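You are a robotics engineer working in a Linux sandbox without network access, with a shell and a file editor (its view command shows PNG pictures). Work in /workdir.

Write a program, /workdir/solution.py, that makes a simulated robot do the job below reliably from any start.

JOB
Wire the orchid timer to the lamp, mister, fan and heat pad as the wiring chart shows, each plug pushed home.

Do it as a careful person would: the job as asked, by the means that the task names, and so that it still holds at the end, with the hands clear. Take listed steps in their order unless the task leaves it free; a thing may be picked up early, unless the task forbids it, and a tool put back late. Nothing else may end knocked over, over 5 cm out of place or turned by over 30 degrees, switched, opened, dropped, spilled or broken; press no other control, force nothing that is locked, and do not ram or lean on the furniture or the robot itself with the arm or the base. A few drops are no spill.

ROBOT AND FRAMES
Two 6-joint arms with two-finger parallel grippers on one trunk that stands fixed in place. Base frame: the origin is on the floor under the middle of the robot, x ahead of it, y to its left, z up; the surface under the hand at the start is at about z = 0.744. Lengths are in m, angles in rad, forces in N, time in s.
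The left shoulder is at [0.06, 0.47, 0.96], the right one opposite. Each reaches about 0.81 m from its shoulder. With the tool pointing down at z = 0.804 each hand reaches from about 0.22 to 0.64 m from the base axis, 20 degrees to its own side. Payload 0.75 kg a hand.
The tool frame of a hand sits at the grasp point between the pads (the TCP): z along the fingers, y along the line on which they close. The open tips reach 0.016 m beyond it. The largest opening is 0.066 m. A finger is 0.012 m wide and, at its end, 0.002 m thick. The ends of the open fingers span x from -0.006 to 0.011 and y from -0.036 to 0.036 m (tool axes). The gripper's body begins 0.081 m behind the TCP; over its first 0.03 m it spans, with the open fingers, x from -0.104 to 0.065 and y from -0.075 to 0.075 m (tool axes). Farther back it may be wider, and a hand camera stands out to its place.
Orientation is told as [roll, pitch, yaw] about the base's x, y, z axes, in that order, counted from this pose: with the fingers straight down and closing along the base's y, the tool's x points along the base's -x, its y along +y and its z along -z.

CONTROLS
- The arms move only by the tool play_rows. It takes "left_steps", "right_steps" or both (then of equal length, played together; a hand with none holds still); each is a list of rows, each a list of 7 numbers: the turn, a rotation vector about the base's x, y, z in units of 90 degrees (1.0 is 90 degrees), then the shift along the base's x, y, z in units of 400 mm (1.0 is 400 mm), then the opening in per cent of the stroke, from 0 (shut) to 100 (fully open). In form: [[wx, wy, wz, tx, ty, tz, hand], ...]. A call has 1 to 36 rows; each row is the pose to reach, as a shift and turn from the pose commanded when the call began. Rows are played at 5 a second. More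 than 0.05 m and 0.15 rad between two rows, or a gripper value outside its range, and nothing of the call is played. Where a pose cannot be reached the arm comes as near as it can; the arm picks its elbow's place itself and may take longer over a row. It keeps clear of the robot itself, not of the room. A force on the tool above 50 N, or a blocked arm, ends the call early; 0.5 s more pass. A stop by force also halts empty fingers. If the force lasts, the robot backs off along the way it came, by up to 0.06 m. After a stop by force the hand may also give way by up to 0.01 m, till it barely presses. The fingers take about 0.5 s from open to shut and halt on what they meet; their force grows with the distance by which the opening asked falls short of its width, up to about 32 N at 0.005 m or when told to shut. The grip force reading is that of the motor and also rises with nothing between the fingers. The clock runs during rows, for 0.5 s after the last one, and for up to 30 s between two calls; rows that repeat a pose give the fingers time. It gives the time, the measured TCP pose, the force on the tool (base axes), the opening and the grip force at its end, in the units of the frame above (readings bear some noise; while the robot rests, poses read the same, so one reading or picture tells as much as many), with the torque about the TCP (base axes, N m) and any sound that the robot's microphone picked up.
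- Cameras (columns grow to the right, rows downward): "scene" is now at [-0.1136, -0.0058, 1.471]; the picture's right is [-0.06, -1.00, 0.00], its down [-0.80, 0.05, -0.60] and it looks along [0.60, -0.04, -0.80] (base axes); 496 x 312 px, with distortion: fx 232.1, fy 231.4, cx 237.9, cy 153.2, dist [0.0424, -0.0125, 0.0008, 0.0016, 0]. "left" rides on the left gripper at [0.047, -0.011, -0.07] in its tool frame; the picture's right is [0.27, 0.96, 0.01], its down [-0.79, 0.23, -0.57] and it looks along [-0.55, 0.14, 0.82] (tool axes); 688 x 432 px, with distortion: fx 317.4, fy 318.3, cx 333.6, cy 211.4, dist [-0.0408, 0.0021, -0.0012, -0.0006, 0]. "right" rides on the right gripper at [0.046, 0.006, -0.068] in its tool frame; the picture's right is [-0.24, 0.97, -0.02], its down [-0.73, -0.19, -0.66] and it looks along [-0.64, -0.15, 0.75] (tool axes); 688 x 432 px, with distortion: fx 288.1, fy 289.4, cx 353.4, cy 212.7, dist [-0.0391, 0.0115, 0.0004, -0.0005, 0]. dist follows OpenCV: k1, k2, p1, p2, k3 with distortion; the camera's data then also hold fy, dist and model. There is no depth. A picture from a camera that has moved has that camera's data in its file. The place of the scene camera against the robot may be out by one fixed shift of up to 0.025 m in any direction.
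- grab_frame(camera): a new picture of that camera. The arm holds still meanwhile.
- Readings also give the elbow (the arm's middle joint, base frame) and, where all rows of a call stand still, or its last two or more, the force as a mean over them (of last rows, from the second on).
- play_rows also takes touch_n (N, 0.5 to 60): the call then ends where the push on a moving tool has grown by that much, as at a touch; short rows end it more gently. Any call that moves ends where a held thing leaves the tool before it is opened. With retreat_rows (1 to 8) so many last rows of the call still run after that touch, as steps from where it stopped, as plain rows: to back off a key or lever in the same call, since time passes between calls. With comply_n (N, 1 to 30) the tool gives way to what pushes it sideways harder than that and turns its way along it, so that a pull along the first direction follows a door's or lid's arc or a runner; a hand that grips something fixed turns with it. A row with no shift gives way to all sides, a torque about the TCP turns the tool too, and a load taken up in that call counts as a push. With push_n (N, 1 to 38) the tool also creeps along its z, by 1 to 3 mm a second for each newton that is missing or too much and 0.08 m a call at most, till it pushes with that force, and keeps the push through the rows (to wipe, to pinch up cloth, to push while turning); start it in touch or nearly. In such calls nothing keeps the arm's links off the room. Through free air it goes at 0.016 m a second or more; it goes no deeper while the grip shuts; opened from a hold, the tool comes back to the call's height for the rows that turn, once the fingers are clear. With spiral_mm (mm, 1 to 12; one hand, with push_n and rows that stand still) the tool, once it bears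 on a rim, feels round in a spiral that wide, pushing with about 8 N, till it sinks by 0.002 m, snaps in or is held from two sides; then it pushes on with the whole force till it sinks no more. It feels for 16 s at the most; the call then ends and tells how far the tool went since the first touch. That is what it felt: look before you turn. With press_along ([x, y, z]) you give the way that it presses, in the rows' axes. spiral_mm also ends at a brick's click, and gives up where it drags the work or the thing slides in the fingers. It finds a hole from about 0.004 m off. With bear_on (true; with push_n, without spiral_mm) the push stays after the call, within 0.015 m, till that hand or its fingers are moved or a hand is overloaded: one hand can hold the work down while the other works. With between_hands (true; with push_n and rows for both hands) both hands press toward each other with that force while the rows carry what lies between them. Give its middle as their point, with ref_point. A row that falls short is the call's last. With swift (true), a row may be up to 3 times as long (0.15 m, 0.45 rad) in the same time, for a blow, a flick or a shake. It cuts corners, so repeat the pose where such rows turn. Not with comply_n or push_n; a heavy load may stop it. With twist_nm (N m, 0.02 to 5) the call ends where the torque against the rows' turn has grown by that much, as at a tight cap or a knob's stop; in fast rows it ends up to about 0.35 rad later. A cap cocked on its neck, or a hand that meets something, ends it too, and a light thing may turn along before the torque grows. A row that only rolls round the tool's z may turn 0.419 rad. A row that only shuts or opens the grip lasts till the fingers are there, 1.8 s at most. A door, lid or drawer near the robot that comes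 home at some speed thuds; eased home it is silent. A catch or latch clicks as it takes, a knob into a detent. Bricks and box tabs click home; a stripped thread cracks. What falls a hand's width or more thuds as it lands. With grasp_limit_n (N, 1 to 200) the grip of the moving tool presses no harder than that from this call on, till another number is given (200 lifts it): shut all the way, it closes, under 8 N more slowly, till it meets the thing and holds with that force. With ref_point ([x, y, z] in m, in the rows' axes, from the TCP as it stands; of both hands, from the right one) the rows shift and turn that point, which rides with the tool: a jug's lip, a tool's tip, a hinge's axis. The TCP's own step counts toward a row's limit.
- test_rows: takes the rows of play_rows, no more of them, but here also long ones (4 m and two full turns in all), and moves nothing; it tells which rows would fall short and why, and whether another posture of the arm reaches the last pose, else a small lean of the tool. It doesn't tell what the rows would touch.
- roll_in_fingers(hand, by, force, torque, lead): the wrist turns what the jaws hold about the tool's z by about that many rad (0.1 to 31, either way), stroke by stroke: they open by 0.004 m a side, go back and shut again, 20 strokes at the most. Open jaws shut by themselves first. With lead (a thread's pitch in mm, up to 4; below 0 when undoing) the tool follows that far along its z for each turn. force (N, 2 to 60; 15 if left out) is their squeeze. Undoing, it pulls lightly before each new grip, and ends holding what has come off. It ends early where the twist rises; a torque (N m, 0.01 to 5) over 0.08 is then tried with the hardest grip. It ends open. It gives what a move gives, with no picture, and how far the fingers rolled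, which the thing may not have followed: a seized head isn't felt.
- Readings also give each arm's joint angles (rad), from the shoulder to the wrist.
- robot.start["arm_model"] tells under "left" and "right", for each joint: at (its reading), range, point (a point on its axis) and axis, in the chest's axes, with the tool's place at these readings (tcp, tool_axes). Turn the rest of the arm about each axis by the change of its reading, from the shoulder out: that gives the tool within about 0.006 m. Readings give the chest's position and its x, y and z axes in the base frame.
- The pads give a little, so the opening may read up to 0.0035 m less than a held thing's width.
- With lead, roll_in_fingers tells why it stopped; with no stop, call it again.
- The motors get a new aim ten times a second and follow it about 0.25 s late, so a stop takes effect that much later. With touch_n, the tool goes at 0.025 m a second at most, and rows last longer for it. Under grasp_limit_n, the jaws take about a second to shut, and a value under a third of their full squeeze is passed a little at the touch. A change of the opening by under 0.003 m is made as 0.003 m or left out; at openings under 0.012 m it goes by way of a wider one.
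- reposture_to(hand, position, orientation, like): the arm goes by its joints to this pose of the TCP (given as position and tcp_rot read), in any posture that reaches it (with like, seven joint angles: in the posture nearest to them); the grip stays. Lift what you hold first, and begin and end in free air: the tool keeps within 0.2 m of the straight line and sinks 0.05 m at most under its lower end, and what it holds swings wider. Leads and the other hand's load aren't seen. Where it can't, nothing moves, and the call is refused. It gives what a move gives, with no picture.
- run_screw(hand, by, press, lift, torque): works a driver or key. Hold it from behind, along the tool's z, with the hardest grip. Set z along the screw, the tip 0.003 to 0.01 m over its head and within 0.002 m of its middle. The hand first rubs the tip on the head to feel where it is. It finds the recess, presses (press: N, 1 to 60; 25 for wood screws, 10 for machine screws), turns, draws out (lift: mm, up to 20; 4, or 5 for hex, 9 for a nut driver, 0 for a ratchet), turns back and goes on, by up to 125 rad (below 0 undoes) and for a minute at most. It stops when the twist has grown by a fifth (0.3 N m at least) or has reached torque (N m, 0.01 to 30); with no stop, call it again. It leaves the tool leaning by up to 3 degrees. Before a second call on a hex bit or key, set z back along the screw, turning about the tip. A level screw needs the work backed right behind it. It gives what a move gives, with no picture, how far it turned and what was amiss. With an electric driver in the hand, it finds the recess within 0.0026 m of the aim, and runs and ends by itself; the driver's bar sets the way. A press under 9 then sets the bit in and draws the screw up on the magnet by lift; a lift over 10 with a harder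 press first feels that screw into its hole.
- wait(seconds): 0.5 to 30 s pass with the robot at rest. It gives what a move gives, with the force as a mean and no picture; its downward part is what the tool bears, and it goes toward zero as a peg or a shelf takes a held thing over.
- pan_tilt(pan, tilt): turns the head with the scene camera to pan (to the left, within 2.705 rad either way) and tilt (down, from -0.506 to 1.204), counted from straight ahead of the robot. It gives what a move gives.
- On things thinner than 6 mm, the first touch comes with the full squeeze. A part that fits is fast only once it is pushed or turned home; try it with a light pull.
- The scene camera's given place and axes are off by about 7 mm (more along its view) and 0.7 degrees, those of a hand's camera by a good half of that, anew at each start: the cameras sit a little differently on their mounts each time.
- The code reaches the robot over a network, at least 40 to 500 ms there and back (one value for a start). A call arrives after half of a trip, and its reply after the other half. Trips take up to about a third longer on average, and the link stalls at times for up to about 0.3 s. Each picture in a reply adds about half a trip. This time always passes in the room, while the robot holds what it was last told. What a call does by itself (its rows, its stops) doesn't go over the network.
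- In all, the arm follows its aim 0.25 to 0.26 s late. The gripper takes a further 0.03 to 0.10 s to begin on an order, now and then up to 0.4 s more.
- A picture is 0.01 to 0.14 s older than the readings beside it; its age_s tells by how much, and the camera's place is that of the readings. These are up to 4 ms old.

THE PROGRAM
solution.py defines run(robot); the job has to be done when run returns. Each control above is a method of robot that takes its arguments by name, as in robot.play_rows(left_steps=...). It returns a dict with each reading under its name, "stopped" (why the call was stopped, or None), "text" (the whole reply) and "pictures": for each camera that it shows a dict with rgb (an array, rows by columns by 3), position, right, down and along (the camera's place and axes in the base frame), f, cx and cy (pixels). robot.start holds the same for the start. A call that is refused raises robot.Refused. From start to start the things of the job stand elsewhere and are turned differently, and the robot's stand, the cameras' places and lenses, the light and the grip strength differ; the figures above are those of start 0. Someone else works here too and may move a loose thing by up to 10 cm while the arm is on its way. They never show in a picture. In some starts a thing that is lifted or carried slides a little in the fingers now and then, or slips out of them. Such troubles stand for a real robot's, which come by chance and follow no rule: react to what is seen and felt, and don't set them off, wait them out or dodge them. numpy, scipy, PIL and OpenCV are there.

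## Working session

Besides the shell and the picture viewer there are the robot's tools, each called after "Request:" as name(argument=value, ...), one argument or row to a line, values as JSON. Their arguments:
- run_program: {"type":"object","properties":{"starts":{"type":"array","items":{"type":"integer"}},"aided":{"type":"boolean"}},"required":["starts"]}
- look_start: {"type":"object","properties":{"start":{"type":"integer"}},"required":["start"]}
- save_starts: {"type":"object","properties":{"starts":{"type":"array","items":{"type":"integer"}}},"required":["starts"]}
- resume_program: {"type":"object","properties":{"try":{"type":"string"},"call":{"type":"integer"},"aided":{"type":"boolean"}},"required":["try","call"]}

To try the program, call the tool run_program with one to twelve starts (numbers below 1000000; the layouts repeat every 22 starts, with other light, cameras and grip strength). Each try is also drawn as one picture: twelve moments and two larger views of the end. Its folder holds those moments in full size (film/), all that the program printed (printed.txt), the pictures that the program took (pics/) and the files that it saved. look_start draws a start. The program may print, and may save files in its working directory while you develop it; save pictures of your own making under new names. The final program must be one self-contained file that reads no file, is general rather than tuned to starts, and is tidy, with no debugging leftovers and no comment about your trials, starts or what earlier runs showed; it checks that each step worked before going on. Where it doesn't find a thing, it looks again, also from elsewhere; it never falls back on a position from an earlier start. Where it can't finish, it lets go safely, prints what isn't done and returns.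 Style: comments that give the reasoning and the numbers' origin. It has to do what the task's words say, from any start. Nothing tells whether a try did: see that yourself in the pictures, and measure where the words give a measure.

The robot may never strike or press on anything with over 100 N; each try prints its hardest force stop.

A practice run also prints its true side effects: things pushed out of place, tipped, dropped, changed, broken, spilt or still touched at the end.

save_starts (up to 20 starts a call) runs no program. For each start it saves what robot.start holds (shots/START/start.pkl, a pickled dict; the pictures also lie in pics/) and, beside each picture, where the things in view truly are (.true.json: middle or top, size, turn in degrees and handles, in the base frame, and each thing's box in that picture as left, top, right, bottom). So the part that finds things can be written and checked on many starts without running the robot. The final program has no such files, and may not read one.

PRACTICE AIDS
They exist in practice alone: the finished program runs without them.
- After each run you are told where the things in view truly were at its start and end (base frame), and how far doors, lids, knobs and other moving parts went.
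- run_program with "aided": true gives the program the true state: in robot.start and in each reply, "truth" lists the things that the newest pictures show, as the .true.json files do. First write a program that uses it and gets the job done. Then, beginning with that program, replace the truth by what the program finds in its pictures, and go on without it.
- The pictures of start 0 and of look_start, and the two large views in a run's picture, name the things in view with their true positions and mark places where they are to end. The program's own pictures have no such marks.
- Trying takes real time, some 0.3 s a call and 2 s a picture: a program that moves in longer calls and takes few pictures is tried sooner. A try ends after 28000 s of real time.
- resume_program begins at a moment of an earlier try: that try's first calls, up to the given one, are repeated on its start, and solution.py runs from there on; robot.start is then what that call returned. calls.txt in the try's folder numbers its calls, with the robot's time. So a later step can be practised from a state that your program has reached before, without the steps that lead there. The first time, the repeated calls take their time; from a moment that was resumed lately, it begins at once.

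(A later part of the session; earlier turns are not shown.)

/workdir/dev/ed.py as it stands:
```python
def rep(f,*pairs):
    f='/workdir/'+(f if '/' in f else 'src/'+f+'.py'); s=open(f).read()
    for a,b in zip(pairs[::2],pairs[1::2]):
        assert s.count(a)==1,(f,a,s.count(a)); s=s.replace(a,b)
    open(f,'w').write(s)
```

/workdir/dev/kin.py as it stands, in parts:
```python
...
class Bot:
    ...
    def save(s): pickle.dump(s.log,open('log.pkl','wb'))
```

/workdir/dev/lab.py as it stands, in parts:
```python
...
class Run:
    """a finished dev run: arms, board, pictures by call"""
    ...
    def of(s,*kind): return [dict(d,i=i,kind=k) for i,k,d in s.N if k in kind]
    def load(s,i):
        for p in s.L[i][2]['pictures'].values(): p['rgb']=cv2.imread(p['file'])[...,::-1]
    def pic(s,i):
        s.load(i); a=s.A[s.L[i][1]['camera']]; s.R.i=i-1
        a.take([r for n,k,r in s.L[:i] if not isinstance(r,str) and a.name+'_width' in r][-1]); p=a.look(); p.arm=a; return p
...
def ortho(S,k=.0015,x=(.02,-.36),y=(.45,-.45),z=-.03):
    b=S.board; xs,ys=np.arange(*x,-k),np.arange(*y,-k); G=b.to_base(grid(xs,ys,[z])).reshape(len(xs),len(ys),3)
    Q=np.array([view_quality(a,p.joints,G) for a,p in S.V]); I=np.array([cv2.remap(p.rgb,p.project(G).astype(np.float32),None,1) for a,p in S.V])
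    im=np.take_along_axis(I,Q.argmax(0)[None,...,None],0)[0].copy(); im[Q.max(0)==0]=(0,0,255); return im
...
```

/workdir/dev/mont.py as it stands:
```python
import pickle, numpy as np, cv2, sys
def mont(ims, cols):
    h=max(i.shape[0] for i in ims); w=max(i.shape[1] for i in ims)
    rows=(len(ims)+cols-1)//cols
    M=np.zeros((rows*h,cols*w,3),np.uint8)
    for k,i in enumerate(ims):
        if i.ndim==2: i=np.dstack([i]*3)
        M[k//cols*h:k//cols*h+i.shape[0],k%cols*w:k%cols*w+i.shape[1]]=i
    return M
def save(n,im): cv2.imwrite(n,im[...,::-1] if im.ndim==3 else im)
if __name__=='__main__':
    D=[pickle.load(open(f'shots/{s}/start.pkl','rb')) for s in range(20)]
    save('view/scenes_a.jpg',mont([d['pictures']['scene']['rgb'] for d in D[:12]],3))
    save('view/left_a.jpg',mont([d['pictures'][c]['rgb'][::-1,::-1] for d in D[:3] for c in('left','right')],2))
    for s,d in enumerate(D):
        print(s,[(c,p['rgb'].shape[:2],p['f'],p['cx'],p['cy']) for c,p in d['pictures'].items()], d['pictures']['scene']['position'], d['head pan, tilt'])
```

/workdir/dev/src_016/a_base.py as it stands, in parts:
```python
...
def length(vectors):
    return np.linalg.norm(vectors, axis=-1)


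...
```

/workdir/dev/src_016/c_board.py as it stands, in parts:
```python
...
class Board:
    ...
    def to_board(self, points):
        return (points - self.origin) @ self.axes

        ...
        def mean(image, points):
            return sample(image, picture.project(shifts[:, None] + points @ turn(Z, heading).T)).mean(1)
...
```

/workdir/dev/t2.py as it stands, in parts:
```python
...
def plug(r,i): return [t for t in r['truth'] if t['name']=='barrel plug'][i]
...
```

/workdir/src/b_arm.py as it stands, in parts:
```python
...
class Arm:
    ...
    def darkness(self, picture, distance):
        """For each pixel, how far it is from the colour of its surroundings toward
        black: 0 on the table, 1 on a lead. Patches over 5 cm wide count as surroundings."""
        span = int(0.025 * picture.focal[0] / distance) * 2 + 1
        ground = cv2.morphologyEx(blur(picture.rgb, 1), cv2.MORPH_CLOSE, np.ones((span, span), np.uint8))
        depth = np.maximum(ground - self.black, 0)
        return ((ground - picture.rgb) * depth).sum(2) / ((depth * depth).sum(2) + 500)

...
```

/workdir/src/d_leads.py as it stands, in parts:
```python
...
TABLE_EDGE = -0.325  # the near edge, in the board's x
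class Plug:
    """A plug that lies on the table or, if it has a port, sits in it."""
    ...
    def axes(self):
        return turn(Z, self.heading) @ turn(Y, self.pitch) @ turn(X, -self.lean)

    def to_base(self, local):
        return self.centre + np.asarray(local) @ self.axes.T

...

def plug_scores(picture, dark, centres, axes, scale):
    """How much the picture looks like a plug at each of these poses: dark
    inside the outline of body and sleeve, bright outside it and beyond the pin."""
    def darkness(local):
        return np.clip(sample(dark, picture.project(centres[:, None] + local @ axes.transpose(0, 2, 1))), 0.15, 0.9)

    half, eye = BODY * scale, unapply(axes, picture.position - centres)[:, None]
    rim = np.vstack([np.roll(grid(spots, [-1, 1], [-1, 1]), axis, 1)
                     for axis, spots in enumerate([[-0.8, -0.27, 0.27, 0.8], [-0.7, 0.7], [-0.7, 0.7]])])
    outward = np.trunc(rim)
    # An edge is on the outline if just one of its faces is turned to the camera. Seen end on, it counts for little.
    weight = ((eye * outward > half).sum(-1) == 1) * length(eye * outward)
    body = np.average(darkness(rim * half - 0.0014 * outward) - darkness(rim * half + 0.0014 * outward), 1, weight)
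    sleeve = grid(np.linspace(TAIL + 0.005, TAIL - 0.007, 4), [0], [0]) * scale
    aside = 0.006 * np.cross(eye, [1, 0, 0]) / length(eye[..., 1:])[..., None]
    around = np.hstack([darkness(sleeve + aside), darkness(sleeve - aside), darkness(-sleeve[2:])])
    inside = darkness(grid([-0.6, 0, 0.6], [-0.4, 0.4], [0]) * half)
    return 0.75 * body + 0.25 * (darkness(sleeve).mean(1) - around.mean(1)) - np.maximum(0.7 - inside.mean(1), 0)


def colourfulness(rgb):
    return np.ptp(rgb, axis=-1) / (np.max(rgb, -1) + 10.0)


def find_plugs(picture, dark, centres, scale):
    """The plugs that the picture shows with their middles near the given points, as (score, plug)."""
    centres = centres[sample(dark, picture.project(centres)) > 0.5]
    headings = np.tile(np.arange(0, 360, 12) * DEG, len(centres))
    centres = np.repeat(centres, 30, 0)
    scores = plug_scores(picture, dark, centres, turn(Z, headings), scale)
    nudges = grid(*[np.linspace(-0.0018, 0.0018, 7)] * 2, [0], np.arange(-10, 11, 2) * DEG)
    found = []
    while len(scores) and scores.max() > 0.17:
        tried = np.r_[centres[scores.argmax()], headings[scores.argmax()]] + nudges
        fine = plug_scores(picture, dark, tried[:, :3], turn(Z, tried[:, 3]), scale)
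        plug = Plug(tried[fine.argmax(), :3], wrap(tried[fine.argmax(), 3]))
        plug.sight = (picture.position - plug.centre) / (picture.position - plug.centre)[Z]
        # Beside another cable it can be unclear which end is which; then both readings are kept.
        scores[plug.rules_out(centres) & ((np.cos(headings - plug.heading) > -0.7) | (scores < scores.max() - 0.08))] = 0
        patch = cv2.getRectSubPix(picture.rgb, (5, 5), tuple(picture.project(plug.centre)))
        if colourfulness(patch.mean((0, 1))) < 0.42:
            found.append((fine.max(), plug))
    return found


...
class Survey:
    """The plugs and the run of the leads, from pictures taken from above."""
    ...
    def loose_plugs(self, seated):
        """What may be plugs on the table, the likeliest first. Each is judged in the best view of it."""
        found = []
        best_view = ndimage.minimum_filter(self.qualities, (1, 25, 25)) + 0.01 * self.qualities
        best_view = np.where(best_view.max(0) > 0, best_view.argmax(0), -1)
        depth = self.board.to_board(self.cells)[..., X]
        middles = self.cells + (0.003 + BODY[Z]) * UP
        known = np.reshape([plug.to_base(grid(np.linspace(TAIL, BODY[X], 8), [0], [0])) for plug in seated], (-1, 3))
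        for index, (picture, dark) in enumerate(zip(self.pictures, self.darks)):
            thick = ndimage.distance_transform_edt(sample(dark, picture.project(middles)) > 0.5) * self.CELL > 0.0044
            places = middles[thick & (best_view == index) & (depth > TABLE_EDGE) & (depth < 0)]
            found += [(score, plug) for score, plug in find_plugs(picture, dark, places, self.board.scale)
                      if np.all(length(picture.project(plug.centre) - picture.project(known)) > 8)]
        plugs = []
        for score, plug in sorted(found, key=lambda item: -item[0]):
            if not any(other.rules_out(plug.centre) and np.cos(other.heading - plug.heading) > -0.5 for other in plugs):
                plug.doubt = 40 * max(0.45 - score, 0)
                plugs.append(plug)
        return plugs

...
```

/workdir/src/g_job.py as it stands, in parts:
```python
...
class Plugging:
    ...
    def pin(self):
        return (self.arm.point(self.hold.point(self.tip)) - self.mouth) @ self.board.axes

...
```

```bash
cd /workdir && cat dev/lab.py && cat dev/q10.py dev/p2.py dev/r1.py dev/r2.py
```

```text
import sys,os,glob,pickle,json,time; sys.path.insert(0,'/workdir/dev')
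for _f in sorted(glob.glob('/workdir/src/*.py')): exec(compile(open(_f).read(),_f,'exec'))
from mont import mont,save
np.set_printoptions(suppress=True,linewidth=200,precision=4)
LOG=[0]
def loadlog(run,pics=True):
    L=pickle.load(open(run+'/log.pkl','rb')); F={c:sorted(glob.glob(f'{run}/pics/*_{c}.png'),key=lambda f:int(os.path.basename(f).split('_')[0])) for c in('left','right','scene')}
    for n,k,r in L:
        if isinstance(r,str): continue
        for c,p in r['pictures'].items():
            p['file']=F[c].pop(0)
            if pics: p['rgb0']=p.get('rgb'); p['rgb']=cv2.imread(p['file'])[...,::-1]
    return L
class End(BaseException): pass
class Replay:
    class Refused(Exception): pass
    def __init__(s,run,upto=None): s.L=loadlog(run); s.start=s.L[0][2]; s.i=0; s.upto=upto or len(s.L)
    def __getattr__(s,n):
        def f(**k):
            s.i+=1; LOG[:]=[s.i]
            if s.i>=s.upto or s.L[s.i][0]!=n: raise End(s.i)
            r=s.L[s.i][2]
            if isinstance(r,str): raise s.Refused(r)
            return r
        return f
def t5(run):
    R=Replay(run); o=pickle.load(open(run+'/out.pkl','rb')); arms=[Arm(R,n) for n in('left','right')]; A={a.name:a for a in arms}
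    def look(n,i): R.i=i-1; return A[n].look()
    o['scene']=Picture([r for n,k,r in R.L if k.get('camera')=='scene'][0]['pictures']['scene'])
    cal=Calibration(find_board(o['scene']),arms)
    for a in arms: P=o['cal'][a.name]=[look(a.name,i) for i in o['cal'][a.name]]; a.find_fingers(P); cal.fit(a,P)
    for k in('survey','chart'): o[k]=[(A[n],look(n,i)) for n,i in o[k]]
    T={}
    for n,k,r in R.L:
        for t in r.get('truth',[]):
            if t['name']=='barrel plug' and all(length(np.array(c)-t['centre'])>.006 for c in T): T[tuple(t['centre'])]=t
    o['plugs']=list(T.values()); o['pairs']={(t[1]['centre'][1],t[2]['centre'][1]) for n,k,r in R.L for L in [r.get('truth',[])] for t in zip(L,L[1:],L[2:]) if [x['name'] for x in t]==['black lead','barrel plug','barrel plug']}
    return R,arms,cal,o
def draw(S,k=1.):
    im=np.dstack([(255-S.dark.max(0)*120).astype(np.uint8)]*3); b=S.board; px=lambda P:((b.to_board(P)-S.CORNER)[:,1::-1]/S.CELL).round().astype(np.int32); done=set(); col=iter([(255,0,0),(0,160,0),(0,0,255),(200,0,200)]+[(0,0,0)]*9)
    for u in px(S.clutter): cv2.circle(im,tuple(map(int,u)),1,(255,150,0))
    for p in S.plugs:
        if p in done: continue
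        c=next(col); done|={p,p.mate}
        if p.mate: cv2.polylines(im,[px(p.cable)],False,c)
        for e in filter(None,(p,p.mate)): cv2.polylines(im,[px(e.to_base([[-.013,.007,0],[.013,.007,0],[.023,0,0],[.013,-.007,0],[-.013,-.007,0]]))],True,c)
    return cv2.resize(np.ascontiguousarray(im[::-1,::-1][:255]),None,fx=k,fy=k,interpolation=cv2.INTER_AREA)
def notes(run): return pickle.load(open(run+'/notes.pkl','rb'))[0]
def extra(r): return [l for l in r['text'].split('\n') if not l.startswith(('left','right','chest','time','head','stops so'))]
def pushlog(run,a,b):
    L=pickle.load(open(run+'/log.pkl','rb'))
    for i,k,d in notes(run):
        if a<=i<=b and k in('push','ease'): print(i,k,d.get('force'),(d['tip']*1e3).round(1),d['felt'].round(),(d['lag']*1e3).round() if 'lag' in d else '',extra(L[i][2]))
class Run:
    """a finished dev run: arms, board, pictures by call"""
    def __init__(s,run):
        if '/' not in run: run=glob.glob('runs/*'+run.replace('s','_start'))[0]
        s.run=run; s.R=Replay.__new__(Replay); s.L=s.R.L=loadlog(run,False); s.R.upto=len(s.L); s.R.start=s.L[0][2]; s.load(0)
        s.N,s.M=pickle.load(open(run+'/notes.pkl','rb')); s.A={n:Arm(s.R,n) for n in('left','right')}; s.arms=list(s.A.values())
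        for c in s.of('cal')[-1:]:
            s.b=Board(*c['board']); s.wiring=c['wiring']
            for a,v in zip(s.arms,c['arms']): a.errors,a.camera_shift,a.glare,a.black=v; a.errors=np.r_[a.errors,np.zeros(6)][:18]; a.free_view=a.finger_distance(FULL_OPENING)
    def of(s,*kind): return [dict(d,i=i,kind=k) for i,k,d in s.N if k in kind]
    def load(s,i):
        for p in s.L[i][2]['pictures'].values(): p['rgb']=cv2.imread(p['file'])[...,::-1]
    def pic(s,i):
        s.load(i); a=s.A[s.L[i][1]['camera']]; s.R.i=i-1
        a.take([r for n,k,r in s.L[:i] if not isinstance(r,str) and a.name+'_width' in r][-1]); p=a.look(); p.arm=a; return p
    def truth(s,i,near):
        T=[t for t in s.L[i][2].get('truth',[]) if t['name']=='barrel plug']
        return min(T,key=lambda t:length(t['centre']-near)) if T else None
def crop(p,c,w=60,h=60,k=3,marks=(),gain=1.,text=''):
    c=np.round(c).astype(int); im=cv2.resize(cv2.getRectSubPix(p.rgb,(2*w+1,2*h+1),(float(c[0]),float(c[1]))),None,fx=k,fy=k,interpolation=cv2.INTER_CUBIC); im=(255*(im/255.)**(1/gain)).astype(np.uint8)
    for P,col in marks:
        for u in np.reshape(P,(-1,2)): cv2.circle(im,tuple(int(round(x)) for x in (u-c+[w+.5,h+.5])*k-.5),0 if k<2.5 else 1,col,-1)
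    im=np.ascontiguousarray(im[::-1,::-1]); cv2.putText(im,str(text),(3,14),0,.45,(0,255,255)); return im
def pushes(run,v=1):
    r=Run(run); cur=None; out=[]
    for d in r.of('front','check','push','ease','after'):
        if d['kind']=='front': cur=dict(d,push=[],ease=[],check=[]); out.append(cur)
        elif d['kind']=='after': cur['after']=d
        elif cur: cur[d['kind']].append(d)
    for c in out:
        P=c['push']
        if not P or not v: continue
        hunt=[p for p in P if p['force']<=4]; k=c['check'][0]; l=P[-1]
        print(run,c['i'],c['arm'][0],c['port'],'%.0f/%.0f'%(c['tilt']/DEG,c['lean']/DEG),'chk',((k['centre']-k['before'][0])@k['axes']*1e3).round(1),'%.2f'%k['share'],'hunt',len(hunt),' '.join('%.1f'%(p['tip'][0]*1e3) for p in P[len(hunt)-2:]),'F',l['force'],l['felt'].round(),(l['tip'][1:]*1e3).round(1),'lag1 %.0f'%(l['lag'][0]*1e3),'ease %.1f'%(c['ease'][-1]['tip'][0]*1e3) if c['ease'] else '',*[x for p in P+c['ease'] for x in extra(r.L[p['i']][2]) if x!='heard: snap'])
    return r,out
def true_leads(r,calls):
    T=[]
    for i in calls:
        L=r.L[i][2].get('truth',[])
        for t in zip(L,L[1:],L[2:]):
            if [x['name'] for x in t]==['black lead','barrel plug','barrel plug']: T.append(np.array([t[1]['centre'],t[2]['centre']]))
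    return T
def surveys(run):
    r=Run(run); out=[]
    for d in r.of('survey'):
        T=true_leads(r,[i for _,i in d['views']]); P=d['plugs']; t=[]
        for j,p in enumerate(P):
            if p[3] is None: t.append('stray')
            elif p[3]>j:
                e=np.array([p[0],P[p[3]][0]]); dd=[length(x-y) for x in T for y in(e,e[::-1])]
                t.append('%.0f'%p[4]+('' if any(x.max()<.007 for x in dd) else 'OFF' if any(x.max()<.016 for x in dd) else 'WRONG' if any(x.min()<.007 for x in dd) else '?'))
        out.append('%d:'%d['i']+','.join(t))
    print(run,*out)
def judge(r,calls,P):
    """P: list of (centre,heading,port,mate index,certainty,...)"""
    T=[]
    for t in true_leads(r,calls):
        if all(length(t-u).max()>.004 for u in T): T.append(t)
    if not T or not P: return '-'
    T=np.array(T).reshape(-1,3); C=np.array([p[0] for p in P]); off=np.zeros(3)
    for _ in range(3): idx=length(C[:,None]+off-T).argmin(1); off=np.median(T[idx]-C,0)
    err=length((C+off-T[idx])[:,:2]); t=[]
    for j,p in enumerate(P):
        if p[3] is None: t.append('stray')
        elif p[3]>j: t.append('%.0f'%p[4]+('WRONG' if idx[j]//2!=idx[p[3]]//2 or idx[j]==idx[p[3]] else '')+('OFF%.0f'%(1e3*err[[j,p[3]]].max()) if err[[j,p[3]]].max()>.007 else ''))
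    return ','.join(t)
def surveys(run):
    r=Run(run); print(run,*['%d:'%d['i']+judge(r,[i for _,i in d['views']],d['plugs']) for d in r.of('survey')])
def resurvey(r,d,earlier=()):
    V=[(r.A[n],r.pic(i)) for n,i in d['views']]; S=Survey(r.b,V); S.pair_up([plug_in(r.b,p[2]) for p in d['plugs'] if p[2] is not None],earlier); S.V=V
    S.text=judge(r,[i for _,i in d['views']],[(p.centre,p.heading,p.port,p.mate and S.plugs.index(p.mate),p.certainty) for p in S.plugs]); return S
def ortho(S,k=.0015,x=(.02,-.36),y=(.45,-.45),z=-.03):
    b=S.board; xs,ys=np.arange(*x,-k),np.arange(*y,-k); G=b.to_base(grid(xs,ys,[z])).reshape(len(xs),len(ys),3)
    Q=np.array([view_quality(a,p.joints,G) for a,p in S.V]); I=np.array([cv2.remap(p.rgb,p.project(G).astype(np.float32),None,1) for a,p in S.V])
    im=np.take_along_axis(I,Q.argmax(0)[None,...,None],0)[0].copy(); im[Q.max(0)==0]=(0,0,255); return im
def recal(r):
    """calibration again from the pictures of a run"""
    end=r.of('cal')[0]['i']; calls=[i for i,(n,k,x) in enumerate(r.L[:end+1]) if n=='grab_frame']
    sc=[i for i in calls if r.L[i][1]['camera']=='scene'][0]; r.load(sc); cal=Calibration(find_board(Picture(r.L[sc][2]['pictures']['scene'])),r.arms); cal.P={}
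    for a in r.arms: a.errors=np.zeros(18)
    for a in r.arms:
        P=cal.P[a]=[r.pic(i) for i in calls if r.L[i][1]['camera']==a.name]
        for n in range(3,len(P)+1,3): a.find_fingers(P[:n]); cal.fit(a,P[:n])
    return cal
def truth_of(r,d):
    """true leads (n,2,3) in the run's own frame"""
    if not hasattr(r,'off'):
        d0=r.of('survey')[0]; T=np.array(true_leads(r,[i for _,i in d0['views']])).reshape(-1,3); C=np.array([p[0] for p in d0['plugs']]); r.off=np.zeros(3)
        for _ in range(3): r.off=np.median(T[length(C[:,None]+r.off-T).argmin(1)]-C,0)
    T=[]
    for t in true_leads(r,[i for _,i in d['views']]):
        if all(length(t-u).max()>.006 for u in T): T.append(t)
    return np.reshape(T,(-1,2,3))-r.off
def distinct(r):
    out=[]; last=None
    for d in r.of('survey'):
        T=truth_of(r,d).reshape(-1,3)
        if last is None or len(T)!=len(last) or length(T[:,None]-last).min(1).max()>.012: out.append(d); last=T
    return out
RUNS=['012s0','012s10']+['016s%d'%s for s in(21,3,14,9)]+['018s%d'%s for s in(21,9,5,15,6,8)]
def pmap(f,L):
    import multiprocessing as mp
    cv2.setNumThreads(0)
    with mp.get_context('fork').Pool(2) as P: return P.map(f,L,1)
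exec(open('dev/lab.py').read())
# as-run surveys with the step that followed
ims=[]; R={}
for arg in sys.argv[1:]:
    run,ii=arg.split(':'); r=Run(run)
    for i in map(int,ii.split(',')):
        d=[d for d in r.of('survey') if d['i']==i][0]; S=Survey.__new__(Survey); S.board=b=r.b; S.V=[(r.A[n],r.pic(c)) for n,c in d['views']]
        k=.0012; im=ortho(S,k,(.02,-.27),(.42,-.42)); px=lambda P:((np.array([.42,.02])-b.to_board(P)[...,1::-1])/k).round().astype(np.int32)
        col=iter([(255,0,0),(0,200,0),(0,100,255),(255,0,255)]+[(0,255,255)]*9)
        for j,p in enumerate(d['plugs']):
            if p[3]<j: continue
            c=next(col); cv2.polylines(im,[px(p[5])],False,c)
            for e in(p,d['plugs'][p[3]]): cv2.polylines(im,[px(Plug(*e[:2]).to_base([[-.013,.008,0],[.013,.008,0],[.023,0,0],[.013,-.008,0],[-.013,-.008,0]]))],True,c)
        st=[s for s in r.of('step') if i<=s['i']<i+8]
        for s in st: cv2.arrowedLine(im,tuple(map(int,px(s['grasp']))),tuple(map(int,px(b.to_base(b.ports[s['port']]) if s['direct'] else s['spot'][0]))),(255,255,255))
        cv2.putText(im,'%s %d'%(run,i),(3,230),0,.5,(0,0,255)); ims.append(im)
save('view/a.png',mont(ims,2))
exec(open('dev/lab.py').read())
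for run in sys.argv[1:]:
    r=Run(run); old=[]
    for d in r.of('survey')[::2]:
        t=time.time(); S=resurvey(r,d,old); old=S.plugs; t1=time.time(); P=Planner(S,r.arms,board_solids(r.b),r.wiring,0)
        try: st=P.next_step([])
        except Trouble: st=P.next_step([P.seated[3]])
        t2=time.time(); P.shifting(st.plug,3)
        print(d['i'],S.text,st.port,round(st.cost,1),[S.shows(p) for p in P.seated.values()].count(False),'t %.1f %.1f %.1f'%(t1-t,t2-t1,time.time()-t2))
import os; os.environ['OPENBLAS_NUM_THREADS']='1'
exec(open('dev/lab.py').read())
G=grid(np.arange(-.04,.0401,.001),np.arange(-.02,.0201,.001),[0]).reshape(81,41,3)
def job(run):
    r=Run(run); out=[]; miss=[]
    for d in distinct(r):
        V=[(r.A[n],r.pic(i)) for n,i in d['views']]; S=Survey(r.b,V); T=truth_of(r,d).reshape(-1,3); seated=[plug_in(r.b,p[2]) for p in d['plugs'] if p[2] is not None]
        T=np.reshape([t for t in T if all(length(t-s.centre)>.012 for s in seated)],(-1,3)); hit=set()
        for p in S.loose_plugs(seated):
            k=np.argmin([length((q.position-p.centre)/(q.position-p.centre)[2]-p.sight) for q in S.pictures]); pic=S.pictures[k]
            e=length((T-p.centre)-(T-p.centre)[:,2:]*p.sight); ok=len(T) and e.min()<.007
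            if ok: hit.add(e.argmin())
            u=pic.project(p.to_base(G*r.b.scale)).astype(np.float32)
            out.append(dict(run=run,i=d['i'],ok=bool(ok),e=e.min() if len(T) else 1,doubt=p.doubt,rgb=cv2.remap(pic.rgb,u,None,1),dark=sample(S.darks[k],u),eye=p.to_plug(pic.position),at=r.b.to_board(p.centre)))
        miss+=[(run,d['i'],(r.b.to_board(t)*1e3+[0,0,29]).round()) for j,t in enumerate(T) if j not in hit]
    return out,miss
O=pmap(job,RUNS); C=sum([o[0] for o in O],[]); pickle.dump(C,open('dev/r1.pkl','wb'))
print(*sum([o[1] for o in O],[]))
for ok in(1,0): print(ok,np.histogram([c['doubt'] for c in C if c['ok']==ok],[0,.01,1,2,3,4,5,6,7,8,9,20])[0])
exec(open('dev/lab.py').read())
C=pickle.load(open('dev/r1.pkl','rb')); B={r:Board(*[d for i,k,d in notes(glob.glob('runs/'+r.replace('s','_start'))[0]) if k=='cal'][0]['board']) for r in {c['run'] for c in C}}
for c in C: c['x']=B[c['run']].to_base(c['at'])[0]
print('false x',np.histogram([c['x'] for c in C if not c['ok']],[0,.1,.12,.14,.16,.18,.2,.25,.3,1])[0],'true min x',min(c['x'] for c in C if c['ok']))
C=[c for c in C if c['x']>.17 and not any(o['run']==c['run'] and o['i']==c['i'] and o['ok'] and (o['doubt']<c['doubt'] or not c['ok']) and length(o['at']-c['at'])<.014 for o in C)]
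def feats(c,off=.0014):
    eye=c['eye']
    def D(l): l=np.array(l,float); q=l+(l-eye)*(l[:,2:]/(eye[2]-l[:,2:])); return np.clip(ndimage.map_coordinates(c['dark'],[(q[:,0]+.04)*1e3,(q[:,1]+.02)*1e3],order=1,mode='nearest'),.15,.9)
    rim=np.vstack([np.roll(grid(s,[-1,1],[-1,1]),a,1) for a,s in enumerate([[-.8,-.27,.27,.8],[-.7,.7],[-.7,.7]])]); o=np.trunc(rim); w=((eye*o>BODY).sum(-1)==1)*length(eye*o)
    i,e=D(rim*BODY-off*o),D(rim*BODY+off*o); av=lambda v,m:np.average(v[m],weights=w[m]+1e-9)
    sl=grid(np.linspace(TAIL+.005,TAIL-.007,4),[0],[0]); a=.006*np.cross(eye,[1,0,0])/length(eye[1:])
    side,front,rear=o[:,0]==0,o[:,0]>0,o[:,0]<0; ins=D(grid([-.6,0,.6],[-.4,.4],[0])*BODY)
    return [av(i,side),av(e,side),av(i,front),av(e,front),av(i,rear),av(e,rear),D(sl).mean(),np.r_[D(sl+a),D(sl-a)].mean(),D(-sl[2:]).mean(),ins.mean(),ins.std(),D([[.018,0,0],[.02,0,0]]).mean(),colourfulness(c['rgb'][36:45,18:23].mean((0,1)))]
N='si so fi fo ri ro sl sla beyond in insd pin col'.split()
F=np.array([feats(c) for c in C]); y=np.array([c['ok'] for c in C]); print(y.sum(),(~y).sum())
def fit(F,lam=.02):
    A=np.c_[F-F.mean(0),np.ones(len(F))]; o=optimize.minimize(lambda w:np.logaddexp(0,-(2*y-1)*(A@w)).sum()+lam*w[:-1]@w[:-1],np.zeros(A.shape[1])); z=A@o.x
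    print('loss %.1f'%np.logaddexp(0,-(2*y-1)*z).sum(),o.x[:-1].round(1),'b %.1f'%(o.x[-1]-F.mean(0)@o.x[:-1]),'low true',np.sort(z[y])[:12].round(1),'high false',np.sort(z[~y])[::-1][:8].round(1)); return z
fit(np.array([[-c['doubt']/40] for c in C])); print(N); fit(F); g=dict(zip(N,F.T))
z=fit(np.c_[g['si']-g['so'],g['fi']-g['fo'],g['ri']-g['ro'],g['sl']-g['sla'],g['beyond'],g['in'],g['insd']])
z=fit(np.c_[g['si']-g['so'],g['fi']-g['fo'],g['ri']-g['ro'],g['sl']-(2*g['sla']+g['beyond'])/3,g['in']])
z=fit(F)
def im(j):
    x=cv2.resize(C[j]['rgb'][::-1,::-1],None,fx=1.6,fy=1.6,interpolation=cv2.INTER_CUBIC); cv2.putText(x,'%.1f'%z[j],(1,10),0,.35,(0,0,255)); return x
save('view/a.png',mont([im(j) for j in [j for j in z.argsort() if y[j]][:20]+[j for j in (-z).argsort() if not y[j]][:20]],20))
```

```bash
cd /workdir && cat > /tmp/x.py <<'E'
exec(open('dev/lab.py').read())
for run in ['018s21','018s5']:
    r=Run(run); print(run,[d['i'] for d in r.of('survey')])
    print(open(r.run+'/printed.txt').read()[:1500])
E
python3 /tmp/x.py
```

```text
018s21 [62, 106, 151, 194, 236, 292, 330, 353, 378, 409, 444, 469, 505, 534, 565, 592, 624, 657, 691]
65 r 7; 109 r 4; 153 l 1; 196 l 2; 238 l 0; 294 l 3; 330 r drag; 353 r drag; 381 l shift; 412 l pull; 444 l drag; Looking again: the left arm was stopped: stopped in row 4 (left hand): the force on the tool passed its limit at 52 N (the readings are from after the stop); the commanded pose is now the measured one.
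472 l drag; Looking again: the left arm was stopped: stopped in row 19 (left hand): the arm was blocked (hand on something outside); the commanded pose is now the measured one.
505 l drag; Looking again: the left arm was stopped: stopped in row 12 (left hand): the arm was blocked; the commanded pose is now the measured one.
534 r drag; Looking again: the right arm was stopped: stopped in row 12 (right hand): the arm was blocked; the commanded pose is now the measured one.
565 l drag; 592 l drag; Looking again: the left arm was stopped: stopped in row 8 (left hand): the arm was blocked; the commanded pose is now the measured one.
624 l drag; 657 l drag; 693 l 0; Not finished: a dozen steps in a row got no further.

018s5 [53, 88, 113, 150, 184, 224, 259, 281, 316, 327, 365, 387, 398, 422, 443, 469, 495, 569]
56 r 7; 91 r shift; 115 l 4; 152 r 6; 187 r 5; 226 l 2; 259 l drag; 284 l 1; Looking again: no plug that is still to go in was found within reach.
329 l 0; 365 l drag; Looking again: no plug that is still to go in was found within reach.
398 l drag; 422 l drag; Looking again: the left arm was stopped: stopped in row 7 (left hand): the force on the tool passed its limit at 51 N (the readings are from after the stop); the commanded pose is now the measured one.
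443 l drag; 469 l drag; 499 l 3; All eight plugs are home, as the chart shows.
```

```bash
cd /workdir && python3 dev/q10.py 018s21:62,106,151,194,236,292,330 018s5:53,150,224,259,316
```

```text
(no output)
```

View /workdir/view/a.png

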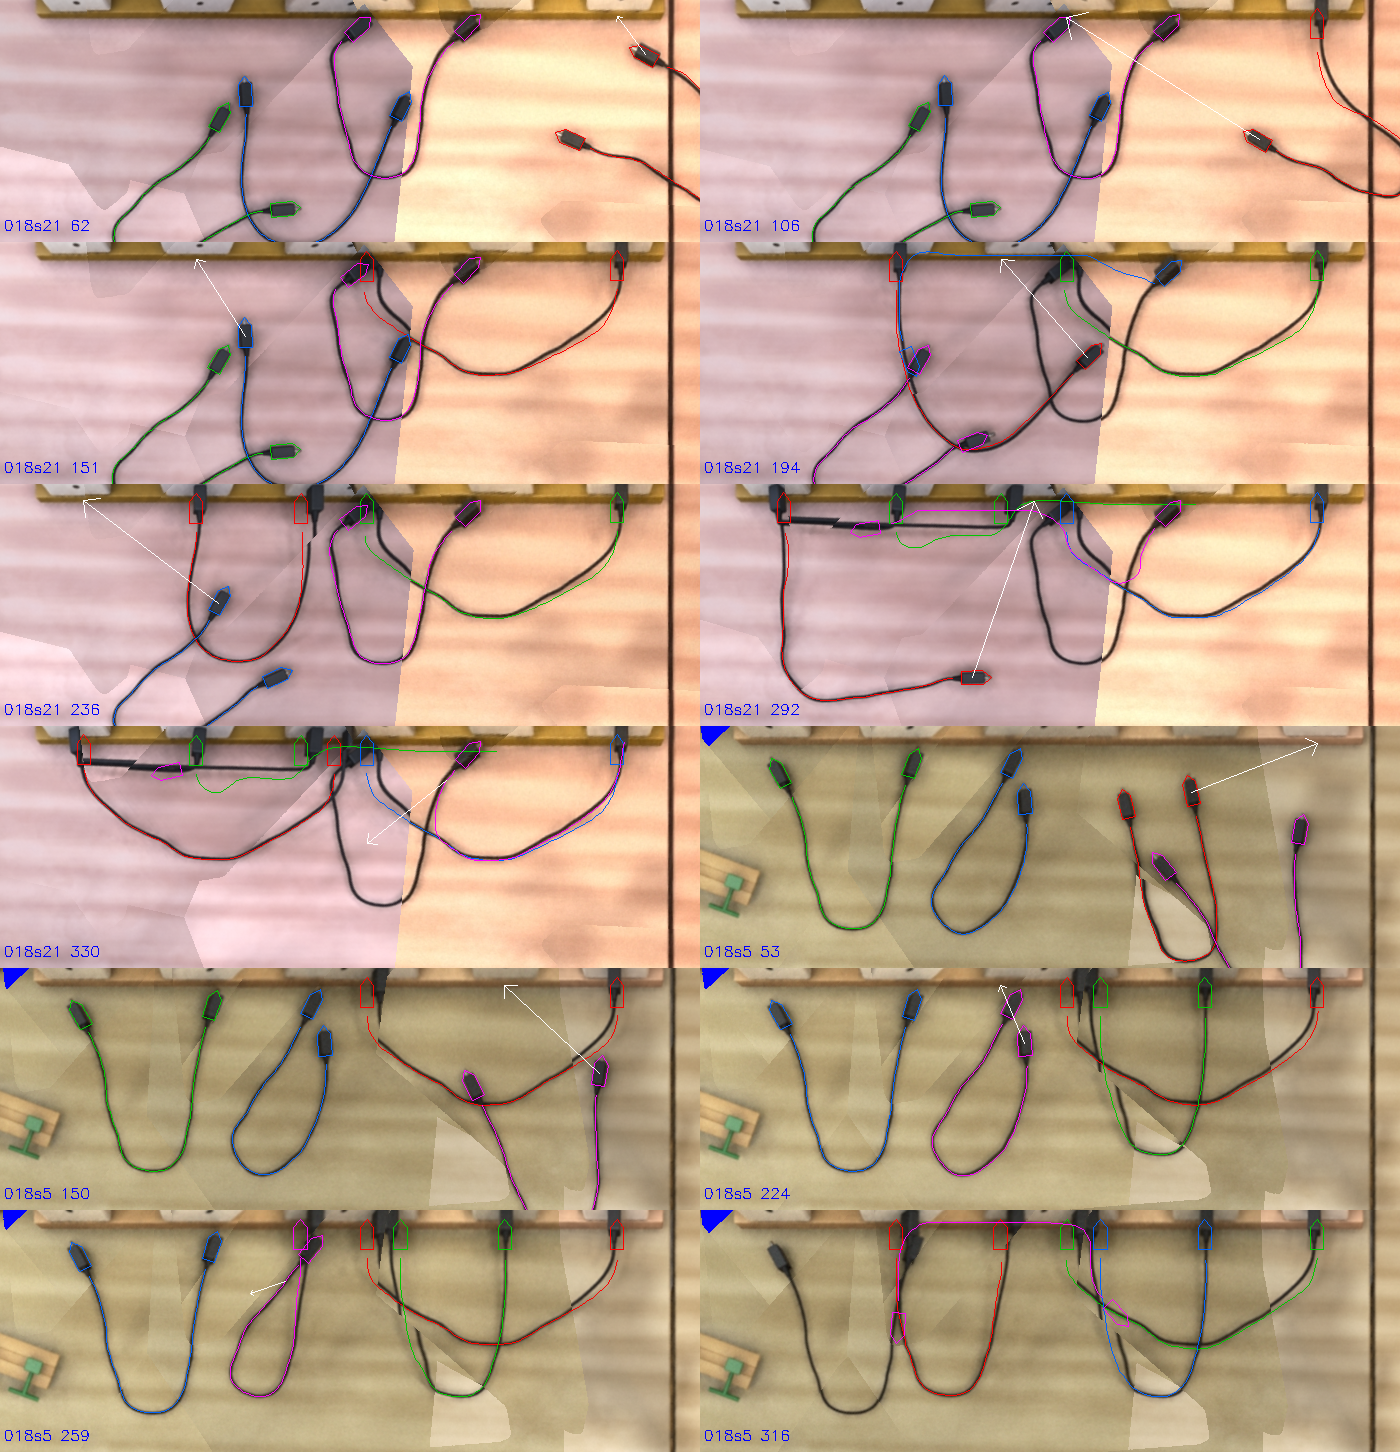

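```bash
cd /workdir && cp -r src dev/src_018 && cat dev/ed.py && cat > /tmp/e.py <<'E'
exec(open('dev/ed.py').read())
rep('d_leads','''def plug_scores(picture, dark, centres, axes, scale):
    """How much the picture looks like a plug at each of these poses: dark
    inside the outline of body and sleeve, bright outside it and beyond the pin."""
''','''def plug_cues(picture, dark, centres, axes, scale):
    """What speaks for a plug at each of these poses: the contrast across the body's whole outline, across
    its front, its rear and the sleeve's sides, and how dark and how uneven it is within the body."""
''','''    body = np.average(darkness(rim * half - 0.0014 * outward) - darkness(rim * half + 0.0014 * outward), 1, weight)
''','''    contrast = darkness(rim * half - 0.0014 * outward) - darkness(rim * half + 0.0014 * outward)
    body = [np.average(contrast, 1, weight * part + 1e-9) for part in (1, outward[:, X] > 0, outward[:, X] < 0)]
''','''    return 0.75 * body + 0.25 * (darkness(sleeve).mean(1) - around.mean(1)) - np.maximum(0.7 - inside.mean(1), 0)
''','''    return np.array(body + [darkness(sleeve).mean(1) - around.mean(1), inside.mean(1), inside.std(1)])


def plug_scores(picture, dark, centres, axes, scale):
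    """How well a plug at each of these poses fits the picture."""
    outline, _, _, sleeve, inside, _ = plug_cues(picture, dark, centres, axes, scale)
    return 0.75 * outline + 0.25 * sleeve - np.maximum(0.7 - inside, 0)
''','''        if colourfulness(patch.mean((0, 1))) < 0.42:
''','''        plug.cues = np.r_[plug_cues(picture, dark, plug.centre[None], plug.axes[None], scale)[:, 0], colourfulness(patch.mean((0, 1)))]
        if colourfulness(patch.mean((0, 1))) < 0.42:
''','''(depth > TABLE_EDGE) & (depth < 0)]''','''(depth > TABLE_EDGE) & (depth < 0) & (self.cells[..., X] > 0.18)]''')
E
python3 /tmp/e.py && sed -i 's/doubt=p.doubt,rgb/doubt=p.doubt,cues=p.cues,rgb/' dev/r1.py && time python3 dev/r1.py
```

```text
def rep(f,*pairs):
    f='/workdir/'+(f if '/' in f else 'src/'+f+'.py'); s=open(f).read()
    for a,b in zip(pairs[::2],pairs[1::2]):
        assert s.count(a)==1,(f,a,s.count(a)); s=s.replace(a,b)
    open(f,'w').write(s)
('018s21', 194, array([-217.,   88.,    0.])) ('018s21', 194, array([-16.,  -8.,   0.])) ('018s21', 236, array([-16.,  -8.,   0.])) ('018s21', 292, array([-16.,  -8.,   0.])) ('018s21', 330, array([-16.,  -8.,   0.])) ('018s5', 259, array([-28.,  48.,   0.])) ('018s5', 316, array([-27., 166.,   0.])) ('018s5', 422, array([-151.,  167.,    1.]))
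1 [432  35  37  23  20   9   6   5   7   2   2]
0 [  0   0   1   4   8  24  58 118 171 176 263]
real	2m17.972s
user	4m17.505s
sys	0m4.471s
```

```bash
cd /workdir && cat > dev/r3.py <<'E'
exec(open('dev/lab.py').read())
C=pickle.load(open('dev/r1.pkl','rb'))
C=[c for c in C if not any(o['run']==c['run'] and o['i']==c['i'] and o['ok'] and (o['doubt']<c['doubt'] or not c['ok']) and length(o['at']-c['at'])<.014 for o in C)]
F=np.array([c['cues'] for c in C]); y=np.array([c['ok'] for c in C]); print(y.sum(),(~y).sum())
def fit(F,lam=.02):
    A=np.c_[F-F.mean(0),np.ones(len(F))]; o=optimize.minimize(lambda w:np.logaddexp(0,-(2*y-1)*(A@w)).sum()+lam*w[:-1]@w[:-1],np.zeros(A.shape[1])); z=A@o.x
    print('loss %.1f'%np.logaddexp(0,-(2*y-1)*z).sum(),o.x[:-1].round(1),'b %.1f'%(o.x[-1]-F.mean(0)@o.x[:-1]),'low true',np.sort(z[y])[:12].round(1),'high false',np.sort(z[~y])[::-1][:8].round(1)); return z
fit(F[:,:6]); z=fit(F); print(np.histogram(z[~y],[-99,-10,-8,-6,-4,-2,0,9])[0],np.histogram(z[y],[-9,0,2,4,6,8,99])[0])
print([(C[j]['run'],C[j]['i'],(C[j]['at'][:2]*1e3).round().tolist()) for j in (-z).argsort() if not y[j]][:12])
E
python3 dev/r3.py
```

```text
518 781
loss 28.1 [ 14.7   3.9   8.4   3.3  13.4 -17.6] b -19.3 low true [-2.7 -1.6 -1.4 -0.2 -0.1  0.2  0.2  0.3  0.4  1.1  1.4  1.4] high false [ 0.8  0.3 -0.  -0.2 -0.3 -0.8 -0.9 -1. ]
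loss 22.8 [ 12.2   3.5   8.9   1.7   9.5 -14.6 -10.1] b -13.0 low true [-1.2 -1.  -1.   0.   0.3  0.5  0.6  0.7  0.8  1.2  1.4  1.7] high false [ 1.5  1.   0.7 -0.2 -0.6 -0.7 -0.7 -0.8]
[ 47 199 318 158  44  12   3] [  3  13  46 148 174 134]
[('018s21', 691, [-132.0, 102.0]), ('018s21', 194, [-225.0, 93.0]), ('018s21', 194, [-220.0, 97.0]), ('018s21', 353, [-23.0, 319.0]), ('018s21', 292, [-23.0, 4.0]), ('018s21', 236, [-20.0, -2.0]), ('018s21', 194, [-19.0, -2.0]), ('018s21', 292, [-19.0, -2.0]), ('018s21', 444, [-6.0, -81.0]), ('018s21', 444, [-109.0, 145.0]), ('018s21', 194, [-23.0, 3.0]), ('018s21', 236, [-24.0, 4.0])]
```

```bash
cd /workdir && sed -i "s/if s\['direct'\] and/if s.get('direct',1) and/; s/else: (p.centre,p.heading),p.port=s\['spot'\],None/elif s.get('spot'): (p.centre,p.heading),p.port=s['spot'],None/" dev/s1.py && python3 dev/s1.py | grep ^016; cat > dev/s2.py <<'E'
exec(open('dev/lab.py').read())
# mosaics of the cached re-surveys (dev/s1.pkl)
O=pickle.load(open('dev/s1.pkl','rb')); ims=[]
for arg in sys.argv[1:]:
    run,ii=arg.split(':'); r=Run(run)
    for i in map(int,ii.split(',')):
        d=[d for d in r.of('survey') if d['i']==i][0]; S=Survey.__new__(Survey); S.board=b=r.b; S.V=[(r.A[n],r.pic(c)) for n,c in d['views']]; P=[o[2] for o in O[run] if o[0]==i][0]
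        k=.0012; im=ortho(S,k,(.02,-.3),(.42,-.42)); px=lambda P:((np.array([.42,.02])-b.to_board(P)[...,1::-1])/k).round().astype(np.int32)
        col=iter([(255,0,0),(0,200,0),(0,100,255),(255,0,255)]+[(0,255,255)]*9)
        for j,p in enumerate(P):
            if p[3]<j: continue
            c=next(col); cv2.polylines(im,[px(p[5])],False,c)
            for e in(p,P[p[3]]): cv2.polylines(im,[px(Plug(*e[:2]).to_base([[-.013,.008,0],[.013,.008,0],[.023,0,0],[.013,-.008,0],[-.013,-.008,0]]))],True,c)
        cv2.putText(im,'%s %d'%(run,i),(3,230),0,.5,(0,0,255)); ims.append(im)
save('view/a.png',mont(ims,2))
E
python3 dev/s2.py 012s10:41 018s6:55 018s21:194,330 018s5:259,316
```

```text
016s14 41:63,63,61,61 79:46,48,49,30 111:30,44,48,46 144:30,43,48,46 176:30,30,48,46 211:30,30,47,46 245:30,30,30,30 279:30,30,30,58 310:30,30,30,30 t 3.0multiprocessing.pool.RemoteTraceback: 
"""
Traceback (most recent call last):
  File "/workdir/dev/s1.py", line 13, in job
    t=time.time(); S=resurvey(r,d,old); old=S.plugs; last=d['i']-1
                     ~~~~~~~~^^^^^^^^^
  File "<string>", line 123, in resurvey
  File "/workdir/src/d_leads.py", line 304, in pair_up
    and length(plug.centre - old.centre) < 0.01 and abs(wrap(plug.heading - old.heading)) < 25 * DEG}
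        ^^^^^^^^^^^^^^^^^^^^^^^^^^^^^^^^^^^^^^^
ValueError: The truth value of an array with more than one element is ambiguous. Use a.any() or a.all()
"""

The above exception was the direct cause of the following exception:

Traceback (most recent call last):
  File "/workdir/dev/s1.py", line 17, in <module>
    O=dict(pmap(job,sys.argv[1:] or RUNS))
           ~~~~^^^^^^^^^^^^^^^^^^^^^^^^^^
  File "<string>", line 157, in pmap
ValueError: The truth value of an array with more than one element is ambiguous. Use a.any() or a.all()
Traceback (most recent call last):
  File "/workdir/dev/s2.py", line 3, in <module>
    O=pickle.load(open('dev/s1.pkl','rb')); ims=[]
                  ~~~~^^^^^^^^^^^^^^^^^^^
FileNotFoundError: [Errno 2] No such file or directory: 'dev/s1.pkl'
```

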